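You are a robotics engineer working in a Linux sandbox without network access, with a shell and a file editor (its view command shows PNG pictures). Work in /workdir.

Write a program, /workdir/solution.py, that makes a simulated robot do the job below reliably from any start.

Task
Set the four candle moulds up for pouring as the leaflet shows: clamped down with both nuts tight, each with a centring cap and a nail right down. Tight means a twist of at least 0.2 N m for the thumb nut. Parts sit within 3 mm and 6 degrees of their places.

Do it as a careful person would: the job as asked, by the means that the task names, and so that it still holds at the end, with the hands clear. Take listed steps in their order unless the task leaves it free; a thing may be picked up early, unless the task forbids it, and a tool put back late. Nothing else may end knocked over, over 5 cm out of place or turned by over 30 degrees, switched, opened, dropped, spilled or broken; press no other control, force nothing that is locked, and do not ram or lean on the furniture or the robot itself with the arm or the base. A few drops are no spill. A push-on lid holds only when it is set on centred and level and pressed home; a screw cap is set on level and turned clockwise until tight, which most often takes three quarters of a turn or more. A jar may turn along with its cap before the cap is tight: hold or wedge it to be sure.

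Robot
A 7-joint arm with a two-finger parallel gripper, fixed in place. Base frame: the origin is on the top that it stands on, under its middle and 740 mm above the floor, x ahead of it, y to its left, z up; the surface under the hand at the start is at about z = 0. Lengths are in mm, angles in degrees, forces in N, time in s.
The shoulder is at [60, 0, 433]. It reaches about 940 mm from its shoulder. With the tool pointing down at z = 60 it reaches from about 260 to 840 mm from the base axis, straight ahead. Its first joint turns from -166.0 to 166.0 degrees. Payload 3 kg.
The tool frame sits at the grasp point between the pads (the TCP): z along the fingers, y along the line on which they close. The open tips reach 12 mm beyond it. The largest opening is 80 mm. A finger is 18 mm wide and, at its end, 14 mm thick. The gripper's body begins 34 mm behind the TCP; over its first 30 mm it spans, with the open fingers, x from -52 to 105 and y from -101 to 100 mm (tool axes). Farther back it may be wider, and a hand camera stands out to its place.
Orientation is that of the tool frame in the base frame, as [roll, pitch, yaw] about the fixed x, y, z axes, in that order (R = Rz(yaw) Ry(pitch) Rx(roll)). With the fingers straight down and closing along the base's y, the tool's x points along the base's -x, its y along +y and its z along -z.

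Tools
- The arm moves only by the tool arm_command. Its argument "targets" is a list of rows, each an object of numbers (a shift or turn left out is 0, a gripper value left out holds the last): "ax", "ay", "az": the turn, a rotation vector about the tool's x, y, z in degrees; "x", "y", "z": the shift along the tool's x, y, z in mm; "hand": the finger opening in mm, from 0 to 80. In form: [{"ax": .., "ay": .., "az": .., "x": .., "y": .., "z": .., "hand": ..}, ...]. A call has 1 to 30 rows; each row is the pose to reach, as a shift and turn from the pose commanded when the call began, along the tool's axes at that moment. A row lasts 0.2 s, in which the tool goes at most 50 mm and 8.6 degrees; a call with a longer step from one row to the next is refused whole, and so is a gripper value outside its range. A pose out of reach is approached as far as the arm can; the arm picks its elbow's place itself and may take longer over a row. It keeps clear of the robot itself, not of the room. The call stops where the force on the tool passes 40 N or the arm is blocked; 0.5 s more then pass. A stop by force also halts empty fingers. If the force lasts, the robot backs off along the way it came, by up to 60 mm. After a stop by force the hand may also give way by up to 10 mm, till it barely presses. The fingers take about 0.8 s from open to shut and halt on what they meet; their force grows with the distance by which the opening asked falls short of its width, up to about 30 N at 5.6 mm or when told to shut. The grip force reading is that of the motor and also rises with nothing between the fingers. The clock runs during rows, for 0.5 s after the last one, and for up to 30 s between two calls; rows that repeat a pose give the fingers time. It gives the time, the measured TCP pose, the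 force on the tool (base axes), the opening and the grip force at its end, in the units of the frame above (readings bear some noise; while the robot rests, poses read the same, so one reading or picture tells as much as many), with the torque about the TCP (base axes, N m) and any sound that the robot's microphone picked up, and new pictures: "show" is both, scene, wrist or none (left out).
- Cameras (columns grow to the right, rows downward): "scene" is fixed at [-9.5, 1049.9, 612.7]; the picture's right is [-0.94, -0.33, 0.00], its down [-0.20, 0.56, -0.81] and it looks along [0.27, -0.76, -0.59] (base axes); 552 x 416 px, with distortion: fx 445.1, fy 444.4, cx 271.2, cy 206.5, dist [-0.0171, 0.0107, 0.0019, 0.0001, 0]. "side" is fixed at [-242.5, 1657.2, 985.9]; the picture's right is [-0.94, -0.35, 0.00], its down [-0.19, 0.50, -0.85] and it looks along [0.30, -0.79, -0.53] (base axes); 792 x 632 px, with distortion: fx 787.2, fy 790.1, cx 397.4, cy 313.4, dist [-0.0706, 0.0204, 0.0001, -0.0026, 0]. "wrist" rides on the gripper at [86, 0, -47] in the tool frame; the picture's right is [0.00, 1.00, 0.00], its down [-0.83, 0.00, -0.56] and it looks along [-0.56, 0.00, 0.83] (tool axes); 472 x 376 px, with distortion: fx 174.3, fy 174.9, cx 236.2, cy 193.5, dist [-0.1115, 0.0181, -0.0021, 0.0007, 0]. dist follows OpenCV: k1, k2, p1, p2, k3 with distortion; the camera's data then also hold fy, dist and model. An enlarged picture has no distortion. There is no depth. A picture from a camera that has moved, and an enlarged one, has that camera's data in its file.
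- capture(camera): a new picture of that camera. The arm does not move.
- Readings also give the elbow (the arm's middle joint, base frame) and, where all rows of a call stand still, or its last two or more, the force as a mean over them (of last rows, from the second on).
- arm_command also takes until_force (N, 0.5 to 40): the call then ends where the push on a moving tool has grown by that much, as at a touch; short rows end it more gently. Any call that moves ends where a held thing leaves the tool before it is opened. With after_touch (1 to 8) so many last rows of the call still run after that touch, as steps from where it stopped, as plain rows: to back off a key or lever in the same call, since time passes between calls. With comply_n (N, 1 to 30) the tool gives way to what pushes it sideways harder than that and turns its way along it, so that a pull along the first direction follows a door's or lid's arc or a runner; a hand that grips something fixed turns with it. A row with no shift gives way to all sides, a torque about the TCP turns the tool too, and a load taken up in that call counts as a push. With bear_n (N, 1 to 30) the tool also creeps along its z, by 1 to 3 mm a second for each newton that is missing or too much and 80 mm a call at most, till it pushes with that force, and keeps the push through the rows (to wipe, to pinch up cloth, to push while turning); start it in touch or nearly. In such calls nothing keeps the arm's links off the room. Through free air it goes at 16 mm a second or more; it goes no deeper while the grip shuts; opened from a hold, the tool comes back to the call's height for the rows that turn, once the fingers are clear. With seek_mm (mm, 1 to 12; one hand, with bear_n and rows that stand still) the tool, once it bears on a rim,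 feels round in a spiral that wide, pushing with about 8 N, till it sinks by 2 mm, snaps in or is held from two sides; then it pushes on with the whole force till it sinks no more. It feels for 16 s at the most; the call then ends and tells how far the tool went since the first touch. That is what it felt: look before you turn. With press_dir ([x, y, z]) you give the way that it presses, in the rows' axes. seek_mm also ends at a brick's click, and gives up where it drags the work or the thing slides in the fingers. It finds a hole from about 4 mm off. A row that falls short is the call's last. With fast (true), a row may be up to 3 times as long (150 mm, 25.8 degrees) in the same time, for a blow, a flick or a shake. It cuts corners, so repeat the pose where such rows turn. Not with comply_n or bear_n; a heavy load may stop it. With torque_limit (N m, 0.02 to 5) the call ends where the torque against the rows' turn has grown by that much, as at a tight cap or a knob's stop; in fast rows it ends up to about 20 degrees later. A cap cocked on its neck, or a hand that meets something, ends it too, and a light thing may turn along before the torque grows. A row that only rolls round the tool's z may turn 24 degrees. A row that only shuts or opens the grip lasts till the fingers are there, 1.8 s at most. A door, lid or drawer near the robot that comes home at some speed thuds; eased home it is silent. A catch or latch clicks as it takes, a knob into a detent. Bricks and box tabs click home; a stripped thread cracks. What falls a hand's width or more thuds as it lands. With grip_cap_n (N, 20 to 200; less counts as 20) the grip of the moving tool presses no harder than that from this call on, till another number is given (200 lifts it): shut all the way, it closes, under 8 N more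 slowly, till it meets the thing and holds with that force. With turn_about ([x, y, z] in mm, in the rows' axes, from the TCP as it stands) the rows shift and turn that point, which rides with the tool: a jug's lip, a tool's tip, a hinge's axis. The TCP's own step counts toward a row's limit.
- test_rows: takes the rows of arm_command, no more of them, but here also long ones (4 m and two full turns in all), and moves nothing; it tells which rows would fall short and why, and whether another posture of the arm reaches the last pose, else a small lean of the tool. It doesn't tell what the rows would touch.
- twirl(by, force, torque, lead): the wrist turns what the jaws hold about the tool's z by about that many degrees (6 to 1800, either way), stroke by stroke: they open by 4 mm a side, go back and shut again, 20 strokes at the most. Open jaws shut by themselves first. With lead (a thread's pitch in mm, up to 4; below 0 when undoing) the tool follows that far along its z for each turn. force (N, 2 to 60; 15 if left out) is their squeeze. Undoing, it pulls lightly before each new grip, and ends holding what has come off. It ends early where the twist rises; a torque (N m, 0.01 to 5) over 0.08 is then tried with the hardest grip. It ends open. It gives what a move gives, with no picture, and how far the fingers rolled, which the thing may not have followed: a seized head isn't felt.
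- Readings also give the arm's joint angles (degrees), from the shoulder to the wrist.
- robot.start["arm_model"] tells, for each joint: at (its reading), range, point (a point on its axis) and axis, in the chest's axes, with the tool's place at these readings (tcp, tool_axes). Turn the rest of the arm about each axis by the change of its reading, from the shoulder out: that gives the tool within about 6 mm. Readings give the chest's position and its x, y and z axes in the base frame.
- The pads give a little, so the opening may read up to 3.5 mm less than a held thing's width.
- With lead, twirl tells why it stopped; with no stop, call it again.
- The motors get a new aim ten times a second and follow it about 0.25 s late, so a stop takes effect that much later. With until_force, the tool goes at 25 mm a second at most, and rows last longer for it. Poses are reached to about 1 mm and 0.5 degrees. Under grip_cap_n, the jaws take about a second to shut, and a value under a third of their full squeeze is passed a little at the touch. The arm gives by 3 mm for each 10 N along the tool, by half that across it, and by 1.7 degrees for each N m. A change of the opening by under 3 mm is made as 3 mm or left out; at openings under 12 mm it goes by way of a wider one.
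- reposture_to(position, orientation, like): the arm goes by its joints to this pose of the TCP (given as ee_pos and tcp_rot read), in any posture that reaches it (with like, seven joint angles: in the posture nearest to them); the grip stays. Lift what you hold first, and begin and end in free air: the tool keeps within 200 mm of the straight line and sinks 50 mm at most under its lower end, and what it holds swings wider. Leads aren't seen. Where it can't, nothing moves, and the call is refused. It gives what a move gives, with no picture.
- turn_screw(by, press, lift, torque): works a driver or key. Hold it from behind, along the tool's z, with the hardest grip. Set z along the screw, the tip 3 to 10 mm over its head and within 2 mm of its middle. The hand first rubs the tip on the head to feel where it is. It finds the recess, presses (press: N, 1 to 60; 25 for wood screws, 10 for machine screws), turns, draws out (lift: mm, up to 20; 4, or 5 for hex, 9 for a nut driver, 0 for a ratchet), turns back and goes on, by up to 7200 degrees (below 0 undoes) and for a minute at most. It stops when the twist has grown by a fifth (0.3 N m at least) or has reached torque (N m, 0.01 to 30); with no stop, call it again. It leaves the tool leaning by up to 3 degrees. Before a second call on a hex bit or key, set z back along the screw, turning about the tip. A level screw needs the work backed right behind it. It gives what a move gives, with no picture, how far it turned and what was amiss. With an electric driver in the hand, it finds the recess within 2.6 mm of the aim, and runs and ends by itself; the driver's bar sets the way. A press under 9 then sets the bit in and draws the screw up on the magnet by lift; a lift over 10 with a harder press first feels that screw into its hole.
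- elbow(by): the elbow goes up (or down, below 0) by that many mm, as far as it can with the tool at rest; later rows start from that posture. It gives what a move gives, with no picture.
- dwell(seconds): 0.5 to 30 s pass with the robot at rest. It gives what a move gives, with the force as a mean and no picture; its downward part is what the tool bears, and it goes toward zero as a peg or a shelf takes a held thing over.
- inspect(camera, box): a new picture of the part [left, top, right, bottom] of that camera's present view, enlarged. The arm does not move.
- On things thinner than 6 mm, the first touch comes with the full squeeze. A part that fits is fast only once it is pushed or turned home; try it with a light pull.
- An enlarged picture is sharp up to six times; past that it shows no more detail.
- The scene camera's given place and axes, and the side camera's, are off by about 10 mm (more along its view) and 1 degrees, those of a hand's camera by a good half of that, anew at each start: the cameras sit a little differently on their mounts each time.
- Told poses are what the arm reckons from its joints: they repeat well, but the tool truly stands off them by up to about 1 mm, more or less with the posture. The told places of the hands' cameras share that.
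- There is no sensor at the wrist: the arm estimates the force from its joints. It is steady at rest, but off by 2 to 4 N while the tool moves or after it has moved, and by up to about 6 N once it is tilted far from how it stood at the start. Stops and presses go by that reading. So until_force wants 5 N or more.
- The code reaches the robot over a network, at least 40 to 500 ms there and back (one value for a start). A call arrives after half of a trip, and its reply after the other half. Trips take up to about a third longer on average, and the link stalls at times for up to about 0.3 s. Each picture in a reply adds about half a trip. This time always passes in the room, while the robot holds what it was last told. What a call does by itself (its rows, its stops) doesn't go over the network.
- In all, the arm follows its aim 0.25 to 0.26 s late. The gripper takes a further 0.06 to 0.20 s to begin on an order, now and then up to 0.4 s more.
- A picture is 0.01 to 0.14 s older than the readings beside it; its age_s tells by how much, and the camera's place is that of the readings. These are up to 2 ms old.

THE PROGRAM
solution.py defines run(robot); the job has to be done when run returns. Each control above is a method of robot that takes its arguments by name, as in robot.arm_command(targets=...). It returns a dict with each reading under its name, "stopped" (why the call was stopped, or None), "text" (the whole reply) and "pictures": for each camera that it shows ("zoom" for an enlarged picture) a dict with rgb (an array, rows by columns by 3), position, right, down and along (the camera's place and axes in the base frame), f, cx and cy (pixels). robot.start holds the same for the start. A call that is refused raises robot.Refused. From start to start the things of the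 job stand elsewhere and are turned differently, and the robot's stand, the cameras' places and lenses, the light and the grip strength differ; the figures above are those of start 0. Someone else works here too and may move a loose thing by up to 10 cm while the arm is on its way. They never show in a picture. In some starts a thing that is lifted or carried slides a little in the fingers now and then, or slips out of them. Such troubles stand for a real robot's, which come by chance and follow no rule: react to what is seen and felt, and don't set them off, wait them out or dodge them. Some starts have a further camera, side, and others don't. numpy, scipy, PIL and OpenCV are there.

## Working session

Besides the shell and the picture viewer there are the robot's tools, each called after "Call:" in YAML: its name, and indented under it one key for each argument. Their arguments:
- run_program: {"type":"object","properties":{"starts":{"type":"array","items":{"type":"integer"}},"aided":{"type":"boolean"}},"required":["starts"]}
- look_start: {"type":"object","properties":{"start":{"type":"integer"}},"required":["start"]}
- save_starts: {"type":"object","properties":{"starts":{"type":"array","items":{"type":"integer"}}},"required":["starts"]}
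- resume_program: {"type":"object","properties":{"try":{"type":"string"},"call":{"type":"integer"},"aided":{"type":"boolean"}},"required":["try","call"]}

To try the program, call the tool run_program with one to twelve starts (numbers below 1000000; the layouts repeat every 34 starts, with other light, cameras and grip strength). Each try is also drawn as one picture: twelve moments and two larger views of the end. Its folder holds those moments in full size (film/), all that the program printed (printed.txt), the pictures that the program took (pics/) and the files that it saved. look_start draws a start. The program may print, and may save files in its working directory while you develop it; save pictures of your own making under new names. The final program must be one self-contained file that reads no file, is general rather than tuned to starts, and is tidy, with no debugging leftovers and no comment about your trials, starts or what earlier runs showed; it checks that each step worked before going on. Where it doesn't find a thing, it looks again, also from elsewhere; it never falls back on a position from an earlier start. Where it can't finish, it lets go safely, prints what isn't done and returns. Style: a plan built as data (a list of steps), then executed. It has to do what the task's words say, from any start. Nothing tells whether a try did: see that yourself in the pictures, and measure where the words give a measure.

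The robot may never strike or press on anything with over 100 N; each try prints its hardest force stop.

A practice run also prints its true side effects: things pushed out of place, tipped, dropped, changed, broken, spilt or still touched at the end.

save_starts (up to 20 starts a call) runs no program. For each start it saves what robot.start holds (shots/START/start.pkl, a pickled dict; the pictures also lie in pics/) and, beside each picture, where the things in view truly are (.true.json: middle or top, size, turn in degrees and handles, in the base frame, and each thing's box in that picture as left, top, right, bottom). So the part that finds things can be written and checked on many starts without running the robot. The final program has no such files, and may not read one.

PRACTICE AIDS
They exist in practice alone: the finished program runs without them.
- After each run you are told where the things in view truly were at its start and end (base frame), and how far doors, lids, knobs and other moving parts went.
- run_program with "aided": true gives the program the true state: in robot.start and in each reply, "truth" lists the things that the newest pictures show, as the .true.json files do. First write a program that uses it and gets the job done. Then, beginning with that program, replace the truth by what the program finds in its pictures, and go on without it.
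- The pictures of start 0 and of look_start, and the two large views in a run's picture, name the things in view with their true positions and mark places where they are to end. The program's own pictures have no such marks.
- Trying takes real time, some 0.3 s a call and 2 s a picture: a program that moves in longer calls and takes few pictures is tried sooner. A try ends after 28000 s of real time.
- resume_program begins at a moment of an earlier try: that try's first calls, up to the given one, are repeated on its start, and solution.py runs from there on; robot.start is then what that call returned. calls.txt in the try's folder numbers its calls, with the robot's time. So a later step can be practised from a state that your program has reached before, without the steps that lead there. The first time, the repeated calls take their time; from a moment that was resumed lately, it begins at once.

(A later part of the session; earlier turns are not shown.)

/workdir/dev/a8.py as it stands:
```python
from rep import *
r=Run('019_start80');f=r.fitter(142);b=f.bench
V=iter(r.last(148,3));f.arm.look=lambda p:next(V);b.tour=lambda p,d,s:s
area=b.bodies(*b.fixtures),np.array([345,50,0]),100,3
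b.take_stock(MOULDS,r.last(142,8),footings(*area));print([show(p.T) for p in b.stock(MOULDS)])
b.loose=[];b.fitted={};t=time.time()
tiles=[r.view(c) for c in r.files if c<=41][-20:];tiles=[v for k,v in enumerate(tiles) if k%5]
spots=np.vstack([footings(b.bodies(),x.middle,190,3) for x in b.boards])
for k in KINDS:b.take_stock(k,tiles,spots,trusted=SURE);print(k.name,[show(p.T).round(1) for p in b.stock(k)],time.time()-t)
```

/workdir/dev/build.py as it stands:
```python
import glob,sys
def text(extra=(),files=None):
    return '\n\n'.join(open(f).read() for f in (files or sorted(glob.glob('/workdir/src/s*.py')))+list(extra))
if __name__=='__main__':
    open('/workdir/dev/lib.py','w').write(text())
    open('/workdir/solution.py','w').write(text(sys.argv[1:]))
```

```bash
cd /workdir && export OMP_NUM_THREADS=1 OPENBLAS_NUM_THREADS=1 && python3 dev/build.py && wc -l src/*.py solution.py && (timeout 500 python3 dev/a8.py > /tmp/a8.txt 2>&1 &) ; cd /workdir; timeout 500 python3 dev/mock.py 5 2>&1 | tail -20; cat /tmp/a8.txt | tail -60
```

```text
    27 src/s0_head.py
   263 src/s1_geometry.py
    89 src/s2_shapes.py
   310 src/s3_vision.py
   106 src/s4_kinematics.py
   231 src/s5_planning.py
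   127 src/s6_arm.py
   306 src/s7_bench.py
   380 src/s8_job.py
  1855 solution.py
  3694 total
5 mo8 ca0?(5) caX? nu8 nu8 ca15 ca0(6) ca35 ca45(4) | <t cap 2:-134> 61 3058 140s
```

```bash
cd /workdir && sleep 30; cat /tmp/a8.txt | tail -60; cat dev/a8.py; cat dev/mock.py
```

```text
[array([289.28,   4.2 ,   9.29,  -0.01,   0.14,   0.  ]), array([ 304.77,   66.94,   34.82,    4.37,  -89.84, -151.38])]
clamp plate [array([381.8, 512.8,   8.2,   0.2,   0. ,  88.2])] 44.67115879058838
mould [array([289. ,   4.2,   9.3,  -0. ,   0.1,  -0. ]), array([287.1,  86.3,   9.1,   0.1,   0.1,  -4.1]), array([384.2,   6.6,   9.2,   0.1,  -0. ,  -4.1]), array([382.2,  88.6,   8.9,   0.2,   0.1,   0. ])] 65.6015088558197
cap [array([290.9, -77.8,   8.8,   0.3,   0.1,  91.3]), array([194.1,   2. ,   9.1,   0.2,   0.1,  91.1]), array([196. , -79.9,   8.9,   0.2,  -0.1,  91.6]), array([192.1,  84. ,   8.8,  -0.1,   0.1,  91.6])] 100.27401542663574
nail [array([274. , 494. ,   8.5,   0.8,  -0.3, -91.8]), array([276. , 539.1,   8.4,   1.1,  -0.2, -91.8]), array([277.2, 584. ,   8.4,   1. ,  -0.3, -91.8]), array([272.1, 449.2,   8.3,   0.5,  -0.1, -91.8])] 101.94946646690369
nut [array([236.5, 568.6,   8.8,   1.5,   0.1,  -4. ]), array([213.2, 432.8,   8.7,  -0.4,   0.3,  -4. ])] 119.1012670993805
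from rep import *
r=Run('019_start80');f=r.fitter(142);b=f.bench
V=iter(r.last(148,3));f.arm.look=lambda p:next(V);b.tour=lambda p,d,s:s
area=b.bodies(*b.fixtures),np.array([345,50,0]),100,3
b.take_stock(MOULDS,r.last(142,8),footings(*area));print([show(p.T) for p in b.stock(MOULDS)])
b.loose=[];b.fitted={};t=time.time()
tiles=[r.view(c) for c in r.files if c<=41][-20:];tiles=[v for k,v in enumerate(tiles) if k%5]
spots=np.vstack([footings(b.bodies(),x.middle,190,3) for x in b.boards])
for k in KINDS:b.take_stock(k,tiles,spots,trusted=SURE);print(k.name,[show(p.T).round(1) for p in b.stock(k)],time.time()-t)
from off import *
import lib,traceback
KN={'single mould':MOULDS,'centring cap':CAPS,'long nail':NAILS,'clamp plate':CLAMPS,'thumb nut':NUTS}
class R:
    class Refused(Exception):pass
    def __init__(s,k):
        s.start=pickle.load(open(f'shots/{k}/start.pkl','rb'));s.q=np.array(s.start['joint angles'],float);s.w=80;s.swings=0;s.notes=[];s.step="survey";s.deg=0
    def rep(s,**k):
        T=frames_of(s.q)[0,7];return {'ee_pos':T[:3,3],'tcp_rot':show(T)[3:],'joint angles':s.q,'width':s.w,'stopped':None,'text':'','grasp_force':20,**k}
    def reposture_to(s,like,**k): s.deg+=abs(s.q-like).max();s.q=np.array(like);s.swings+=1;s.notes+=[f"<{s.step[-7:]}:{s.q[4]:.0f}>"]*int(abs(s.q[4])>80);return s.rep()
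    def arm_command(s,targets,**k):
        r=targets[-1];T=frames_of(s.q)[0,7];s.q=follow(s.q,T,T@motion([r[a] for a in('x','y','z','ax','ay','az')]))[0]
        if 'hand' in r: s.w=r['hand'] or s.next
        return s.rep()
    def twirl(s,**k):return s.rep(stopped='torque asked')
def make(k):
    r=R(k);f=Fitter(r);b=f.bench;t=json.load(open(f'shots/{k}/pics/000_scene.true.json'))['things']
    N=[x for x in t if x['name']=='long nail'];c=np.mean([n['centre'] for n in N],0);rack=at(c[0],c[1],0,N[0]['yaw'])@at(y=46)
    Cs=[x for x in t if x['name']=='centring cap'];y=np.median([x['yaw'] for x in Cs])
    mid=np.median([apply(at(*x['centre'][:2],0,y),o) for x,o in zip(Cs,[(82,100,0),(0,100,0),(-82,100,0),(-82,5,0)])],0)
    b.boards=[Body(RACK,rack),Body(BOARD,at(*mid,y))];b.fence_off([])
    for x in t:
        if x['name']=='cooling plate':b.plate=Body(PLATE,at(*x['centre'][:2],0,x['yaw']))
        elif x['tilt']>5:b.loose.append(Part(KN[x['name']],at(*x['centre'][:2],0,yaw_of(rack)-90+(k%5-2)*5)@NUT.resting(pitched(x['tilt']))))
        else:b.loose.append(Part(KN[x['name']],at(*x['centre'][:2],x['foot_top_z'][0],x['yaw'])))
    keep=b.boards,b.fences,b.loose;b.boards,b.fences,b.loose=[],[],[]
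    f.arm.lift(max(330-f.arm.T[2,3],1));n=[len(list(b.circle()))]
    b.boards,b.fences=keep[:2]
    n.append(len(list(b.tour(b.plate.T[:3,3],215,(120,0,-120)))))
    for board, sides in zip(b.boards, ((-70, 70), (70, -70))):n.append(len(list(b.tour(board.T[:3, 3], 330, sides))))
    b.loose=keep[2];r.notes+=[] if n==[3,3,2,2] else [f'SURVEY{n}']
    f.arm.look=lambda *a,**k:None;b.sight=lambda *a,**k:I;b.sight_assembly=lambda *a,**k:I;f.sight_load=lambda *a:True;f.check=lambda *a:0;lib.locate=lambda *a,**k:(I,1)
    on=f.over_nut
    def over(seat):n=b.fitted[seat.name];n.T=flattened(n.T,68);return on(seat)
    f.over_nut=over
    return r,f
if __name__=='__main__':
  for k in map(int,sys.argv[1:]):
    r,f=make(k);o=[];t0=time.time();bg=f.best_grasp
    def best(part,holds,goals,*a):
        p=bg(part,holds,goals,*a);r.next=p and p[0].width;o.append(part.kind.name[:2]+('%d'%round(lean_of(p[0].T)) if p else 'X')+('w' if p and p[0].width>50 else '')+('s%d'%abs(p[0].aside) if p and p[0].aside else '')+('?' if a else '')+('(%.0f)'%p[0].cost if p and p[0].cost>4 else ''));return p
    f.best_grasp=best
    for name,step,a in build_plan(f.bench.plate):
        if step is Fitter.check:continue
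        r.step=name
        try:step(f,*a)
        except Setback as e:
            if 'off its height' in str(e):continue
            o.append(f'FAIL {name}: {e}');break
        except Exception:o.append(traceback.format_exc()[-500:]);break
    print(k,' '.join(x for x in o if x[2:]!='0'),'|',''.join(r.notes),r.swings,int(r.deg),'%.0fs'%(time.time()-t0),flush=True)
```

```bash
cd /workdir && cat src/s0_head.py src/s1_geometry.py src/s2_shapes.py
```

```text
"""Sets four candle moulds up for pouring, in the order that the leaflet shows.

The parts are found by fitting their edges to the wrist camera's pictures. Each is gripped in a way
that the arm can reach and that clears the things around, measured again in the hand, lowered by
touch and checked. Lengths are in mm, angles in degrees, forces in N.
"""
import heapq
from contextlib import suppress
from copy import copy
from functools import cached_property
from itertools import cycle
from typing import NamedTuple

import cv2
import numpy as np
from numpy.linalg import inv, norm
from scipy.optimize import least_squares
from scipy.spatial import cKDTree
from scipy.spatial.transform import Rotation


class Setback(Exception):
    """An attempt failed in a way that a fresh look and another try may mend."""


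class NoWay(Setback):
    """The arm can't make a move; it hasn't begun it."""
# ---------------------------------------------------------------------------------------- geometry

UP = np.array([0.0, 0.0, 1.0])


def pose(rotation, position):
    T = np.eye(4)
    T[:3, :3], T[:3, 3] = rotation, position
    return T


def motion(v):
    """The transform (or a stack of them) for a shift and a rotation vector, six numbers in all."""
    v = np.asarray(v, float)
    T = np.tile(np.eye(4), v.shape[:-1] + (1, 1))
    T[..., :3, :3] = Rotation.from_rotvec(v[..., 3:], degrees=True).as_matrix()
    T[..., :3, 3] = v[..., :3]
    return T


def motion_of(T):
    return np.r_[T[:3, 3], Rotation.from_matrix(T[:3, :3]).as_rotvec(degrees=True)]


def at(x=0.0, y=0.0, z=0.0, yaw=0.0):
    return motion([x, y, z, 0, 0, yaw])


def pitched(angle):
    return motion([0, 0, 0, 0, angle, 0])


def raised(T, by):
    return at(z=by) @ T


def apply(T, points):
    return np.asarray(points, float) @ T[:3, :3].T + T[:3, 3]


def unit(v):
    return v / np.maximum(norm(v, axis=-1, keepdims=True), 1e-12)


def wrapped(angle, period=360):
    return (angle + period / 2) % period - period / 2


def heading(v):
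    return np.degrees(np.arctan2(v[1], v[0]))


def yaw_of(T):
    return heading(T[:3, 0])


def tilt_of(T):
    return np.degrees(np.arccos(np.clip(T[2, 2], -1, 1)))


def flattened(T, z=0):
    return at(*T[:2, 3], z, yaw_of(T))


def grid(*axes):
    return np.stack(np.meshgrid(*axes, indexing="ij"), -1).reshape(-1, len(axes)).astype(float)


def spread(half, step):
    """Evenly spaced values from -half to half, zero among them, at most a step apart."""
    return np.linspace(-half, half, 2 * int(np.ceil(half / step)) + 1)


class Prism:
    """An upright cylinder (size: radius) or block (size: half sides) with holes (x, y, radius)."""

    def __init__(self, z0, z1, size, centre=(0, 0), holes=()):
        self.z0, self.z1, self.size, self.holes = z0, z1, size, list(holes)
        self.centre = np.array(centre, float)
        self.round = np.isscalar(size)

    def distance(self, points):
        x, y, z = points.T
        dx, dy = x - self.centre[0], y - self.centre[1]
        if self.round:
            d = np.hypot(dx, dy) - self.size
        else:
            d = np.maximum(abs(dx) - self.size[0], abs(dy) - self.size[1])
        for hx, hy, radius in self.holes:
            d = np.maximum(d, radius - np.hypot(x - hx, y - hy))
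        return np.maximum(d, np.maximum(self.z0 - z, z - self.z1))

    def crossed(self, points, rays, length):
        """How much material lies on each of these rays."""
        def slab(k, low, high):
            a, b = (low - points[:, k]) / rays[:, k], (high - points[:, k]) / rays[:, k]
            return np.minimum(a, b), np.maximum(a, b)

        def disc(centre, radius):
            q = points[:, :2] - centre
            a, b = (rays[:, :2] ** 2).sum(1), (q * rays[:, :2]).sum(1)
            root = np.sqrt(np.maximum(b * b - a * ((q * q).sum(1) - radius ** 2), 0))
            return (-b - root) / a, (-b + root) / a

        if self.round:
            spans = [disc(self.centre, self.size)]
        else:
            spans = [slab(k, c - h, c + h) for k, (c, h) in enumerate(zip(self.centre, self.size))]
        enter, leave = 0, length
        for a, b in spans + [slab(2, self.z0, self.z1)]:
            enter, leave = np.maximum(enter, a), np.minimum(leave, b)
        inside = np.maximum(leave - enter, 0)
        for x, y, radius in self.holes if inside.any() else ():
            a, b = disc((x, y), radius)
            inside -= np.maximum(np.minimum(leave, b) - np.maximum(enter, a), 0)
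        return inside

    def outline(self, step, least=16):
        """Points and directions along the edges of the cross-section."""
        points, tangents = [], []
        for x, y, radius in self.holes + ([(*self.centre, self.size)] if self.round else []):
            n = max(least, int(2 * np.pi * radius / step))
            a = (np.arange(n) + 0.5) * 2 * np.pi / n
            points.append(np.c_[x + radius * np.cos(a), y + radius * np.sin(a)])
            tangents.append(np.c_[-np.sin(a), np.cos(a)])
        if not self.round:
            corners = self.centre + np.array([[1, 1], [-1, 1], [-1, -1], [1, -1]]) * self.size
            for a, b in zip(corners, np.roll(corners, -1, 0)):
                n = max(2, int(norm(b - a) / step))
                points.append(a + np.outer((np.arange(n) + 0.5) / n, b - a))
                tangents.append(np.tile(unit(b - a), (n, 1)))
        return np.vstack(points), np.vstack(tangents)

    def skin(self, step):
        """Points all over the sides and the top."""
        rim = self.outline(step, least=6)[0]
        levels = np.linspace(self.z0, self.z1, int((self.z1 - self.z0) / (2 * step)) + 2)
        hx, hy = np.broadcast_to(self.size, 2)
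        top = grid(self.centre[0] + spread(hx, 2 * step), self.centre[1] + spread(hy, 2 * step),
                   [self.z1])
        sides = [np.c_[rim, np.full(len(rim), z)] for z in levels]
        return np.vstack(sides + [top[self.distance(top) < 0.01]])


class Shape:
    """A solid made of prisms, with points a step apart along its sharp outer edges."""

    def __init__(self, step, *prisms):
        self.step, self.prisms = step, prisms
        points, tangents = [], []
        for prism in prisms:
            rim, along = prism.outline(step)
            for z in (prism.z0, prism.z1):
                points.append(np.c_[rim, np.full(len(rim), z)])
                tangents.append(np.c_[along, np.zeros(len(rim))])
        points, tangents = np.vstack(points), np.vstack(tangents)
        across = np.cross(tangents, UP)
        filled = sum(self.distance(points + 0.05 * (a * across + b * UP)) < 0
                     for a in (-1, 1) for b in (-1, 1))
        self.points, self.tangents = points[filled == 1], tangents[filled == 1]
        self.skin = np.vstack([prism.skin(max(step, 4)) for prism in prisms])
        self.middle = UP * (self.skin[:, 2].min() + self.skin[:, 2].max()) / 2
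        self.radius = norm(self.skin - self.middle, axis=1).max()

    def distance(self, points):
        return np.min([prism.distance(points) for prism in self.prisms], 0)

    def resting(self, turn):
        """The pose in which, turned so, it stands on z = 0 with its middle over the origin."""
        x, y, _ = apply(turn, self.middle)
        return at(-x, -y, -apply(turn, self.skin)[:, 2].min()) @ turn

    def hides(self, points, eye):
        length = norm(eye - points, axis=1)
        rays = unit(eye - points + 1e-6)
        hidden = norm(np.cross(self.middle - points, rays), axis=1) < self.radius + 1
        if hidden.any():
            near = points[hidden], rays[hidden], length[hidden]
            hidden[hidden] = sum(prism.crossed(*near) for prism in self.prisms) > 0.2
        return hidden

    def edges(self, eye):
        """The sharp edges, and the outlines that the round sides have from this eye."""
        points, tangents = [self.points], [self.tangents]
        for prism in self.prisms:
            to_eye = eye[:2] - prism.centre
            n = int((prism.z1 - prism.z0) / self.step)
            if prism.round and n and norm(to_eye) > 1.1 * prism.size:
                levels = prism.z0 + (np.arange(n) + 0.5) / n * (prism.z1 - prism.z0)
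                for side in (-1, 1):
                    a = np.radians(heading(to_eye)) + side * np.arccos(prism.size / norm(to_eye))
                    foot = prism.centre + prism.size * np.array([np.cos(a), np.sin(a)])
                    points.append(np.c_[np.tile(foot, (n, 1)), levels])
                    tangents.append(np.tile(UP, (n, 1)))
        return np.vstack(points), np.vstack(tangents)


class Body:
    """A shape at a pose in the base frame."""

    def __init__(self, shape, T):
        self.shape, self.T = shape, T

    @property
    def middle(self):
        return apply(self.T, self.shape.middle)

    @property
    def skin(self):
        return apply(self.T, self.shape.skin)

    def moved(self, change):
        return Body(self.shape, change @ self.T)

    def distance(self, points):
        return self.shape.distance(apply(inv(self.T), points))

    def overlaps(self, other, depth=2):
        if self.shape is other.shape and norm(self.middle - other.middle) < self.shape.radius / 2:
            return True
        return other.distance(np.vstack([self.skin, (self.skin + self.middle) / 2])).min() < -depth


def around(bodies, margin):
    """Points that enclose these bodies with a margin."""
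    points = np.vstack([body.skin[::5] for body in bodies])
    return (points[:, None] + margin * np.vstack([np.eye(3), -np.eye(3)])).reshape(-1, 3)


def clearance(bodies, points):
    """How far each point is from these bodies and from the bench."""
    return np.min([body.distance(points) for body in bodies] + [points[:, 2]], 0)


def settled(body, bodies):
    """The nearby pose, a little tipped and raised or lowered, in which a rod lies lowest on these."""
    frame, steps = at(*body.middle, heading(body.T[:, 2])), spread(8, 0.5)
    poses = frame @ motion(grid([0], [0], steps, [0], steps, [0])) @ inv(frame) @ body.T
    points = body.shape.skin @ poses[:, :3, :3].transpose(0, 2, 1) + poses[:, None, :3, 3]
    near = [other for other in bodies if other.distance(body.skin).min() < 15]
    gaps = clearance(near, points.reshape(-1, 3)).reshape(len(poses), -1).min(1)
    return poses[np.argmax(gaps > -0.2)]


def square(centre, half, step, levels=(0,)):
    return grid(centre[0] + spread(half, step), centre[1] + spread(half, step), levels)


def footings(bodies, centre, half, step):
    """Spots in a square round the centre where a thing may lie: on the bench or on a flat body."""
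    levels = {round(body.T[2, 3] + prism.z1) for body in bodies if tilt_of(body.T) < 3
              for prism in body.shape.prisms if not prism.round and min(prism.size) > 20}
    spots = square(centre, half, step, [0, *levels])
    return spots[(clearance(bodies, spots - UP) < 0) & (clearance(bodies, spots + 2 * UP) > 0)]


def perches(bodies, centre, half, step, reach):
    """Spots in a square round the centre where a thing may have come to rest on these bodies."""
    cloud, spots = np.vstack([body.skin for body in bodies]), square(centre, half, step)
    for level in (40, 75):
        tree = cKDTree(cloud[cloud[:, 2] > level - 10, :2])
        spots[tree.query(spots[:, :2], distance_upper_bound=reach)[0] < reach, 2] = level
    return spots[spots[:, 2] > 0]
# ------------------------------------------------------------------------------- the things' shapes

RECESSES = [(x, y) for x in (-37, 37) for y in (-37, 37)]
STUDS = [(-90, 0), (90, 0)]
SLEEVES = [(x, -46) for x in (-67.5, -22.5, 22.5, 67.5)]
BOARD_TOP = 9


def tube(z0, z1, radius, bore, centre=(0, 0)):
    return Prism(z0, z1, radius, centre, [(*centre, bore)])


def block(xs, ys, zs):
    return Prism(*zs, (np.ptp(xs) / 2, np.ptp(ys) / 2), (np.mean(xs), np.mean(ys)))


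PLATE = Shape(4, Prism(0, 10, (110, 75)),
              Prism(10, 21, (110, 75), holes=[(*c, 26.75) for c in RECESSES]),
              *[Prism(21, 85, 3.8, c) for c in STUDS], *[Prism(85, 86, 3, c) for c in STUDS])
MOULD = Shape(3, Prism(0, 1.4, 24.6), tube(1.4, 52, 26, 18.9), tube(52, 66.5, 22.5, 18.9),
              tube(66.5, 68, 21, 18.9))
CLAMP = Shape(4, Prism(0, 6, (105, 70), holes=[(*c, 23.5) for c in RECESSES]
                       + [(*c, 4.9) for c in STUDS]), Prism(6, 31, 8.9), Prism(31, 32, 7.7))
NUT = Shape(1.5, tube(0, 1, 8, 5.3), tube(1, 5, 8, 4.3), tube(5, 16, 13.3, 4.3))
CAP = Shape(2.5, tube(0, 7, 26, 23), tube(7, 11, 26, 20.5),
            Prism(7, 10.2, (21, 3.8), holes=[(0, 0, 4)]), tube(7, 20, 7.5, 2.2),
            tube(20, 23, 7.5, 5.2))
NAIL_HEAD = Shape(1, Prism(98.5, 100, 4.3))
NAIL = Shape(3, Prism(0, 98.5, 1.95), *NAIL_HEAD.prisms)
BOARD = Shape(6, Prism(0, BOARD_TOP, (115, 140)))
RACK = Shape(4, *BOARD.prisms, *[tube(BOARD_TOP, 39, 9, 2.6, c) for c in SLEEVES])
LEAFLET = Shape(8, Prism(0, 2, (210, 148)))
STAND = Shape(6, block((-200, 148), (-136, 216), (64, 100)))


def gripper(opening):
    """The fingers and the hand's body in the tool frame."""
    inner = opening / 2
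    fingers = [block((-half, half), (side * (inner + a), side * (inner + b)), zs)
               for side in (-1, 1) for half, a, b, zs in
               ((9, 0, 14.5, (-6, 12)), (10.5, 5, 22, (-16, -6)), (10.5, 5, 26.5, (-34, -16)))]
    return fingers + [block((-20, 20), (-101, 101), (-50, -34)),
                      block((-25, 25), (-102, 102), (-75, -50)),
                      block((-32, 32), (-104, 104), (-120, -75))]


HAND_FITTINGS = [block((-52, -20), (-21, 21), (-92, -47)), block((78, 108), (-17, 17), (-60, -43)),
                 block((78, 120), (-17, 17), (-88, -55)), block((25, 90), (-8, 8), (-112, -70))]
HAND = Shape(30, *gripper(50), *HAND_FITTINGS)


class Kind(NamedTuple):
    """A sort of part."""

    name: str
    shape: Shape
    number: int
    holds: list  # Where the pads may take it: height, width, and how much higher they may sit.
    entry: float  # How deep its seat guides it.
    tilts: tuple  # How it may lie when it has fallen over.
    keyed: bool = False  # Whether it has a long axis to be lined up.
    drops: tuple = (0,)  # How far above its seat it may be let go.
    slide: float = 0  # How far the fingers may draw it over the ground.
    side: float = 90  # The tilt from which, let go, it comes to rest on its side.
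    leeway: tuple = (2.5, 2)  # How far beside and above its seat it may be seen once let go.

    def rests(self, tilts, step):
        """Its poses on the ground at these tilts, turned so that its rim goes round by steps."""
        step = np.degrees(1.5 * step / self.shape.radius)
        return [at(yaw=yaw) @ self.shape.resting(pitched(tilt)) for tilt in tilts
                for yaw in np.arange(0, 180 if self.keyed and not tilt % 180 else 360,
                                     step / max(np.sin(np.radians(tilt)), self.keyed, 0.001))]


CLAMPS = Kind("clamp plate", CLAMP, 1, [(19, 18, 4)], 24, (6, 15), keyed=True)
MOULDS = Kind("mould", MOULD, 4, [(62.5, 44.5, 3), (42, 51.5, 1)], 11, (90, 180, 12))
CAPS = Kind("cap", CAP, 4, [(21.5, 14.5, 4.5), (6, 51.5, 8)], 7, (15, 147, 180, 90),
            keyed=True, slide=26)
NUTS = Kind("nut", NUT, 2, [(12.5, 25, 6), (8, 25, 7)], 11, (14, 32, 50, 70, 90, 180),
            side=106, leeway=(9, 8))
NAILS = Kind("nail", NAIL, 4, [(86.5, 3.7, 1), (83, 3.7, 11)], 80, (89, 82, 74, 66, 56, 45, 18, 9),
             drops=(6, 10, 14, 25, 40), leeway=(6, 16))
KINDS = [CLAMPS, MOULDS, CAPS, NAILS, NUTS]


class Part(Body):
    def __init__(self, kind, T):
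        super().__init__(kind.shape, T)
        self.kind = kind
```

```bash
cd /workdir && cat src/s3_vision.py src/s4_kinematics.py
```

```text
# ------------------------------------------------------------------------------------------ vision

DIRECTIONS = 16


class Camera:
    """A lens, and how far the camera truly sits off its told place."""

    def __init__(self, picture):
        self.matrix = np.array([[picture["f"], 0, picture["cx"] - 0.5],
                                [0, picture.get("fy", picture["f"]), picture["cy"] - 0.5],
                                [0, 0, 1]])
        self.distortion = np.array(picture.get("dist", np.zeros(5)), float)
        self.size = np.array(picture["rgb"].shape[1::-1])
        self.error = np.eye(4)

    def box_round(self, points):
        """The part of the picture that holds these points, given in the camera's frame."""
        slopes = points[:, :2] / np.maximum(points[:, 2:], 1)
        slopes *= np.minimum(1, 2 / np.maximum(norm(slopes, axis=1, keepdims=True), 1e-9))
        pixels = cv2.projectPoints(np.c_[slopes, np.ones(len(slopes))], np.zeros(3), np.zeros(3),
                                   self.matrix, self.distortion)[0][:, 0]
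        low, high = np.clip([pixels.min(0), pixels.max(0)], 0, self.size)
        size = np.maximum(high - low, self.size / 6)
        low = np.clip((low + high - size) / 2, 0, self.size - size)
        return [int(v) for v in np.r_[low, low + size]]


def told_pose(picture):
    axes = np.array([picture["right"], picture["down"], picture["along"]]).T
    return pose(Rotation.from_matrix(axes).as_matrix(), picture["position"])


def visible_edges(group, eye, screens=(), most=None):
    """The points and directions of the group's edges that nothing hides from the eye."""
    points, tangents = [], []
    for body in group:
        p, t = body.shape.edges(apply(inv(body.T), eye))
        points.append(apply(body.T, p))
        tangents.append(t @ body.T[:3, :3].T)
    points, tangents = np.vstack(points), np.vstack(tangents)
    keep = np.arange(0, len(points), max(1, len(points) // most) if most else 1)
    for body in [*group, *screens]:
        local = inv(body.T)
        keep = keep[~body.shape.hides(apply(local, points[keep]), apply(local, eye))]
    return points[keep], tangents[keep]


def peaks(rated, places, apart, most):
    """The indices of the best rated places, no two of them nearer than apart."""
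    rated, found = np.array(rated, float), []
    while len(found) < most and np.isfinite(rated).any():
        found.append(rated.argmax())
        rated[norm(places - places[found[-1]], axis=1) < apart] = -np.inf
    return found


def distances_to(masks):
    return np.array([np.minimum(cv2.distanceTransform(np.uint8(mask == 0), cv2.DIST_L2, 3), 999)
                     for mask in masks])


class View:
    """A picture without distortion, with the bodies (the hand) that stood in front of the lens."""

    def __init__(self, picture, camera, screens=()):
        lens = Camera(picture)
        self.rgb = np.ascontiguousarray(picture["rgb"], np.uint8)
        if lens.distortion.any():
            self.rgb = cv2.undistort(self.rgb, lens.matrix, lens.distortion)
        self.matrix, self.size = lens.matrix, lens.size
        self.told, self.camera, self.screens = told_pose(picture), camera, list(screens)
        self.smooth = cv2.GaussianBlur(self.rgb.astype(np.float32), (0, 0), 0.8)

    @property
    def T(self):
        return self.told @ self.camera.error

    @property
    def eye(self):
        return self.T[:3, 3]

    @cached_property
    def edge_distance(self):
        """For each direction and pixel, how far the nearest edge of that direction is."""
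        tones = 32 * np.sqrt(self.smooth + 30)
        gx, gy = (cv2.Scharr(tones, cv2.CV_32F, *order) for order in ((1, 0), (0, 1)))
        xx, xy, yy = (gx * gx).mean(2), (gx * gy).mean(2), (gy * gy).mean(2)
        across, strength = np.arctan2(2 * xy, xx - yy) / 2, np.sqrt(xx + yy)
        least = max(50, 4 * np.percentile(strength, 25))
        edges = cv2.Canny((strength * np.cos(across)).astype(np.int16),
                          (strength * np.sin(across)).astype(np.int16), least, 1.6 * least,
                          L2gradient=True) > 0
        sector = (across / np.pi + 0.5) * DIRECTIONS
        return distances_to(edges & (abs(wrapped(sector - k, DIRECTIONS)) < 1.4)
                            for k in range(DIRECTIONS))

    def without(self, bodies):
        """This view less the edges that these bodies account for."""
        points, tangents = self.edges_of(bodies)
        strokes = np.int32(np.rint(self.project(points[:, None] + tangents[:, None] * [[-3], [3]])[0]))
        sectors, masks = self.sectors(points, tangents), np.uint8(self.edge_distance == 0)
        for k, mask in enumerate(masks):
            cv2.polylines(mask, list(strokes[abs(wrapped(sectors - k, DIRECTIONS)) < 3]), False, 0, 4)
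        view = copy(self)
        view.edge_distance = distances_to(masks)
        return view

    def project(self, points):
        """Pixels of these points, and the pixels per mm there."""
        T = self.T
        q = (points - T[:3, 3]) @ (T[:3, :3] @ self.matrix.T)
        depth = np.maximum(q[..., 2], 1e-3)
        return q[..., :2] / depth[..., None], self.matrix[0, 0] / depth

    def shows(self, pixels, margin=3):
        return ((pixels >= margin) & (pixels < self.size - 1 - margin)).all(-1)

    def slopes(self, points, tangents):
        return unit(self.project(points + 0.1 * tangents)[0] - self.project(points)[0])

    def edges_of(self, group, others=(), most=None):
        """The points and directions of the group's edges that can be seen in this view."""
        points, tangents = visible_edges(group, self.eye, [*self.screens, *others], most)
        shown = self.shows(self.project(points)[0])
        return points[shown], tangents[shown]

    def sectors(self, points, tangents):
        dx, dy = np.moveaxis(self.slopes(points, tangents), -1, 0)
        return np.rint(np.arctan2(dy, dx) / np.pi * DIRECTIONS).astype(int) % DIRECTIONS

    def agreement(self, points, tangents, slack):
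        """For each point, from 0 to 1, whether an edge of its direction lies within slack mm."""
        pixels, scale = self.project(points)
        column, row = np.moveaxis(np.rint(np.clip(pixels, 0, self.size - 1)).astype(int), -1, 0)
        gap = self.edge_distance[self.sectors(points, tangents), row, column]
        return np.maximum(1 - (gap / (1.8 + slack * scale)) ** 2, 0) * self.shows(pixels)

    def scan(self, group, rests, spots, step):
        """For each rest and spot, how much better than by chance the group's edges fit there."""
        rated = np.zeros((len(rests), len(spots)), np.float32)
        pixels, scale = self.project(spots)
        shown = self.shows(pixels)
        if not shown.any():
            return rated
        slack = 1.5 + 0.7 * step * np.median(scale[shown])
        maps = np.maximum(1 - (self.edge_distance / np.float32(slack)) ** 2, 0)
        maps -= 0.7 * np.array([cv2.blur(layer, (int(10 * slack),) * 2) for layer in maps])
        maps[:, [0, -1]] = maps[:, :, [0, -1]] = 0
        to_pixels = self.T[:3, :3] @ self.matrix.T
        tiles = (spots - spots[shown].min(0)) // (40 * step)
        for tile in np.unique(tiles[shown], axis=0):
            here = np.flatnonzero(shown & (tiles == tile).all(1))
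            middle = spots[here].mean(0)
            shifts = np.float32((spots[here] - middle) @ to_pixels).T[:, None]
            for k, rest in enumerate(rests):
                bodies = [body.moved(at(*middle) @ rest) for body in group]
                points, tangents = visible_edges(bodies, self.eye, most=140)
                u, v, depth = np.float32((points - self.eye) @ to_pixels).T[..., None] + shifts
                column, row = (np.int32(np.clip(a / np.maximum(depth, 1) + 0.5, 0, int(n) - 1))
                               for a, n in zip((u, v), self.size))
                rated[k, here] = maps[self.sectors(points, tangents)[:, None], row, column].mean(0)
        return rated

    def snap(self, points, tangents, reach):
        """The picture's edges within reach mm of these: the points, pixels, normals and scales."""
        pixels, scale = self.project(points)
        normals = self.slopes(points, tangents)[:, ::-1] * [1, -1]
        reach = np.minimum(1.5 + reach * scale, 30)
        steps = spread(np.ceil(reach.max()) + 1, 0.5)
        lines = (pixels[:, None] + normals[:, None] * steps[:, None]).astype(np.float32)
        profile = cv2.remap(self.smooth, lines, None, cv2.INTER_CUBIC,
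                            borderMode=cv2.BORDER_REPLICATE)
        slope, steps = norm(profile[:, 2:] - profile[:, :-2], axis=2), steps[2:-2]
        a, b, c = slope[:, :-2], slope[:, 1:-1], slope[:, 2:]
        nearness = np.maximum(1 - (steps / (1.2 * reach[:, None])) ** 2, 0)
        merit = ((b >= a) & (b > c) & (b > 4)) * np.sqrt(b) * nearness
        best = np.arange(len(points)), merit.argmax(1)
        a, b, c, found = a[best], b[best], c[best], merit[best] > 0
        offset = steps[best[1]] + 0.25 * (a - c) / np.minimum(a - 2 * b + c, -1e-6)
        pixels = pixels + normals * offset[:, None]
        return points[found], pixels[found], normals[found], scale[found]


def ratings(views, group, changes, slack, others=(), most=None):
    """For each of these changes of the group's pose, the share of its edges that are seen there."""
    total, count = np.zeros(len(changes)), 0
    turns = changes[:, :3, :3].transpose(0, 2, 1)
    for view in views:
        points, tangents = view.edges_of(group, others, most)
        if len(points):
            moved = points @ turns + changes[:, None, :3, 3]
            total += view.agreement(moved, tangents @ turns, slack).sum(1)
            count += len(points)
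    return total / (count + 6)


def support(views, group, others=()):
    return ratings(views, group, np.eye(4)[None], 0.2, others)[0]


def refine(views, group, frame, play, reach, others=()):
    """The change of the group's pose that lays its edges on the pictures'.

    play tells how far it is likely to be off along and about the frame's axes; 0 holds it fixed.
    """
    play, x = np.asarray(play, float), np.zeros(6)
    reaches = np.geomspace(max(reach, 0.3), 0.3, 4 + int(reach))
    for reach in [*reaches, 0.25]:
        change = frame @ motion(x * play) @ inv(frame)
        origin, axes = (change @ frame)[:3, 3], frame[:3, :3]
        rows, misses = [np.zeros((0, 6))], [np.zeros(0)]
        for view in views:
            points, tangents = view.edges_of([body.moved(change) for body in group], others)
            if len(points):
                points, pixels, normals, scale = view.snap(points, tangents, reach)
                normals = normals / (0.4 + 0.35 * reach * scale[:, None])
                here = view.project(points)[0]
                shifts = [*axes.T, *(np.radians(np.cross(a, points - origin)) for a in axes.T)]
                rows.append(np.transpose([((view.project(points + 0.01 * s)[0] - here)
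                                           * normals).sum(1) for s in shifts]) * 100 * play)
                misses.append(((pixels - here) * normals).sum(1))
        rows, misses, step = np.vstack(rows), np.concatenate(misses), np.zeros(6)
        trust = 30 / max(len(misses), 30)
        for _ in range(6):
            weighted = rows.T * trust / (1 + (misses - rows @ step) ** 2)
            step = np.linalg.solve(weighted @ rows + np.eye(6), weighted @ misses - x)
        x += step
    return frame @ motion(x * play) @ inv(frame)


def locate(views, group, frame, spans, play, others=(), step=1.5, tries=3):
    """Searches within spans (along and about the frame's axes); gives the change and its support."""
    size = max(norm(body.middle - frame[:3, 3]) + 0.7 * body.shape.radius for body in group)
    steps = [step] * 3 + [np.degrees(step / size)] * 3
    offsets = grid(*[spread(span, s) for span, s in zip(spans, steps)])
    changes = frame @ motion(offsets) @ inv(frame)
    rated = ratings(views, group, changes, 0.7 * step, others, most=250)
    results = []
    for start in changes[peaks(rated, offsets / steps, 1.9, tries)]:
        moved = [body.moved(start) for body in group]
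        change = refine(views, moved, start @ frame, play, step, others) @ start
        results.append((change, support(views, [body.moved(change) for body in group], others)))
    return max(results, key=lambda result: result[1])


def best_fits(rated, rests, spots, step, most):
    """The ratings and poses that stand out in a scan."""
    best, rated = rated.argmax(0), rated.max(0)
    places = np.c_[spots / step, 4 * np.array(rests)[best, :3, 2]]
    return [(rated[k], at(*spots[k]) @ rests[best[k]])
            for k in peaks(rated, places, 4, most) if rated[k] > 0]


def sightings(views, group, rests, spots, step, others=(), most=8, rise=0):
    """The likeliest poses of the group in these rests near these spots, best supported first.

    rise tells how far above or below the spots it may be.
    """
    scans = {}
    for view in views if rests else ():
        eye = tuple(view.eye.round())
        scans[eye] = np.maximum(scans.get(eye, 0), view.scan(group, rests, spots, step))
    found = [(*fit, eye) for eye in scans for fit in best_fits(scans[eye], rests, spots, step, most)]
    if len(scans) > 1:
        found += [(1 + rating, T, eye) for rating, T in
                  best_fits(sum(scans.values()), rests, spots, step, most // 2)]
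        most += most // 2
    if not found:
        return []
    rated, poses, eyes = map(np.array, zip(*found))
    middles = np.array([apply(T, group[0].shape.middle) for T in poses])
    turn = min(np.degrees(step / group[0].shape.radius), 8)
    results = []
    for k in peaks(rated, np.c_[middles / step, 4 * poses[:, :3, 2]], 3, most):
        slides = motion(np.outer(spread(rise, step), np.r_[unit(eyes[k] - middles[k]), 0, 0, 0]))
        shares = ratings(views, [body.moved(poses[k]) for body in group], slides, step, most=100)
        T = slides[shares.argmax()] @ poses[k]
        tip = turn * (1 < tilt_of(T) < 179)
        change, share = locate(views, [body.moved(T) for body in group],
                               slides[shares.argmax()] @ at(*middles[k]),
                               [step, step, step * (tip > 0), 0, 0, turn],
                               [step, step, 1 + (rise + tip) / 2, tip, tip, turn], others, step / 2, 1)
        results.append((share, change @ T))
    return sorted(results, key=lambda result: -result[0])


def calibrate(camera, plate, sights, others):
    """Fits the camera's error and the plate's place together.

    sights are views of the plate from all sides, each with the pose at which it shows the plate.
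    """
    for reach, loss in [(1.5, "linear"), *((r, "cauchy") for r in (4, 3, 2, 1.5, 1, 0.6, 0.4, 0.3))]:
        error, start, matches = camera.error, plate.T, []
        for view, T in sights:
            points, tangents = view.edges_of([Body(plate.shape, T)], others)
            if len(points):
                points, pixels, normals, scale = view.snap(points, tangents, reach)
                weights = normals / (0.3 + 0.3 * reach * scale[:, None])
                matches.append((view, apply(inv(T), points), pixels, weights))

        def misses(x):
            camera.error, plate.T = error @ motion(x[:6]), start @ at(x[6], x[7], 0, x[8])
            return np.concatenate(
                [((view.project(apply(plate.T, points))[0] - pixels) * weights).sum(1)
                 for view, points, pixels, weights in matches]
                + [motion_of(camera.error) / [30, 30, 30, 3, 3, 3]] * 100)

        misses(least_squares(misses, np.zeros(9), loss=loss, max_nfev=12).x)
        sights = [(view, plate.T) for view, _ in sights]
# -------------------------------------------------------------------------------------- kinematics

SHOULDER = np.array([60.0, 0.0, 433.0])
UPPER_ARM, ELBOW_OFFSET, FOREARM, WRIST_OFFSET, TOOL_LENGTH = 316, 82.5, 384, 88, 207.1
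LINKS = [SHOULDER, (0, 0, 0), (0, 0, UPPER_ARM), (ELBOW_OFFSET, 0, 0), (-ELBOW_OFFSET, 0, FOREARM),
         (0, 0, 0), (-WRIST_OFFSET, 0, 0)]
LIMITS = np.array([[-164, -99, -164, 6, -164, -33, -209], [164, 99, 164, 174, 164, 179, 119]])

# Balls that cover the arm from the elbow on: joint frame (7 is the tool's), x, y, z, radius.
ARM_BALLS = np.array([(2, 0, 0, -80, 62), (3, 0, -55, 0, 60), (3, 0, 55, 0, 60),
                      (4, 0, 0, -300, 60), (4, 0, 0, -220, 60), (4, 0, 55, -150, 45),
                      (4, 0, 80, -80, 35), (4, 0, 70, 0, 55), (5, 0, 0, 0, 52),
                      (6, 0, 0, -35, 48), (6, 0, 0, 20, 48), (6, 0, 0, 70, 46),
                      (6, 0, -60, 80, 32)], float)
HAND_BALLS = np.array([(7, 0, y, z, 30) for y in (-78, -39, 0, 39, 78) for z in (-58, -92)]
                      + [(7, 98, 0, -65, 48), (7, -34, 0, -68, 27)], float)
SHOULDER_BALLS = np.array([(0, 0, 65, 0, 78), (0, 0, 0, 0, 62), (0, 0, -65, 0, 78),
                           (0, 0, -45, -65, 70), (1, 0, 45, 65, 62)], float)
# Upright parts of the robot itself (its column, its foot, its mast): x, y, top, radius.
COLUMNS = np.array([(60, 0, 330, 66), (60, 0, 140, 74), (-20, 0, 160, 78), (-165, 165, 2000, 45)])


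def frames_of(joints):
    """For each row of joint angles, the frames of the seven joints and of the tool."""
    q = np.radians(np.atleast_2d(joints))
    T, frames = np.eye(4), []
    for k, link in enumerate(LINKS):
        i, j = (2, 0) if k % 2 else (0, 1)
        turn = np.tile(pose(np.eye(3), link), (len(q), 1, 1))
        turn[:, i, i] = turn[:, j, j] = np.cos(q[:, k])
        turn[:, j, i], turn[:, i, j] = np.sin(q[:, k]), -np.sin(q[:, k])
        T = T @ turn
        frames.append(T)
    return np.stack(frames + [T @ pose(np.eye(3), TOOL_LENGTH * UP)], 1)


def room_to_limits(joints):
    return np.minimum(joints - LIMITS[0], LIMITS[1] - joints)


def postures(T):
    """Joint angles that put the tool at T, for every other degree of the last joint."""
    def dot(a, b):
        return (a * b).sum(-1, keepdims=True)

    def angle(a, b, about):
        return np.arctan2(dot(np.cross(a, b), about), dot(a, b))

    x, y, z, position = T[:3].T
    j7, wrist_side, shoulder_side = grid(np.radians(np.arange(*LIMITS[:, 6], 2)),
                                         (-1, 1), (-1, 1)).T[..., None]
    back = np.cos(j7) * x - np.sin(j7) * y
    wrist = position - TOOL_LENGTH * z + WRIST_OFFSET * back - SHOULDER
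    span, wrist = norm(wrist, axis=1, keepdims=True), unit(wrist)
    upper, fore = np.hypot([UPPER_ARM, FOREARM], ELBOW_OFFSET)
    upper_kink, fore_kink = np.arctan2(ELBOW_OFFSET, [UPPER_ARM, FOREARM])
    with np.errstate(invalid="ignore"):
        j4 = (np.pi + upper_kink + fore_kink
              - np.arccos((upper ** 2 + fore ** 2 - span ** 2) / (2 * upper * fore)))
        slant = fore_kink + np.arccos((fore ** 2 + span ** 2 - upper ** 2) / (2 * fore * span))
        a, b = dot(wrist, z), -dot(wrist, back)
        j6 = np.arctan2(b, a) + wrist_side * np.arccos(np.cos(slant) / np.hypot(a, b))
        axis5 = np.cos(j6) * z - np.sin(j6) * back
        axis4 = unit(np.cross(wrist, axis5))
        axis3 = np.cos(j4) * axis5 - np.sin(j4) * np.cross(axis4, axis5)
        j1 = np.arctan2(shoulder_side * axis3[:, 1:2], shoulder_side * axis3[:, :1])
        j2 = shoulder_side * np.arccos(axis3[:, 2:])
        j3 = angle(np.c_[-np.sin(j1), np.cos(j1), 0 * j1], axis4, axis3)
        j5 = angle(axis4, np.cross(z, back), axis5)
        joints = np.degrees(np.c_[j1, j2, j3, j4, j5, wrapped(j6, 2 * np.pi), j7])
        return joints[(room_to_limits(joints) > 1).all(1)]


def follow(joints, start, goal):
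    """The postures that these become as the tool goes straight from start to goal."""
    way = motion_of(inv(start) @ goal)
    n = 1 + int(max(norm(way[:3]) / 15, norm(way[3:]) / 8))
    joints = np.array(joints, float, ndmin=2)
    for share in [*np.arange(1, n + 1) / n, 1, 1]:
        aim, frames = start @ motion(share * way), frames_of(joints)
        tool = frames[:, 7]
        axes = np.stack([frames[:, k, :3, 1 if k % 2 else 2] for k in range(7)], 1)
        levers = tool[:, None, :3, 3] - frames[:, :7, :3, 3]
        jacobian = np.concatenate([np.radians(np.cross(axes, levers)), axes], 2)
        turn = Rotation.from_matrix(aim[:3, :3] @ tool[:, :3, :3].transpose(0, 2, 1))
        miss = np.c_[aim[:3, 3] - tool[:, :3, 3], turn.as_rotvec(degrees=True)]
        square = jacobian.transpose(0, 2, 1) @ jacobian + 1e-3 * np.eye(6)
        joints = joints + (jacobian @ np.linalg.solve(square, miss[..., None]))[..., 0]
    return joints


def ball_centres(frames, balls):
    local = np.c_[balls[:, 1:4], np.ones(len(balls))]
    return np.einsum("nbij,bj->nbi", frames[:, balls[:, 0].astype(int), :3], local)


def self_clearance(frames):
    """How far the forearm, wrist and hand stay from the rest of the robot."""
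    balls = np.vstack([ARM_BALLS, HAND_BALLS])
    centres, radii = ball_centres(frames, balls), balls[:, 4]
    gaps = [np.hypot(norm(centres[..., :2] - (x, y), axis=2), np.maximum(centres[..., 2] - top, 0))
            - radius for x, y, top, radius in COLUMNS]
    shoulder = ball_centres(frames, SHOULDER_BALLS).transpose(1, 0, 2)
    for centre, radius in zip(shoulder, SHOULDER_BALLS[:, 4]):
        gaps.append(norm(centres - centre[:, None], axis=2) - radius)
    return (np.min(gaps, 0) - radii).min(1)
```

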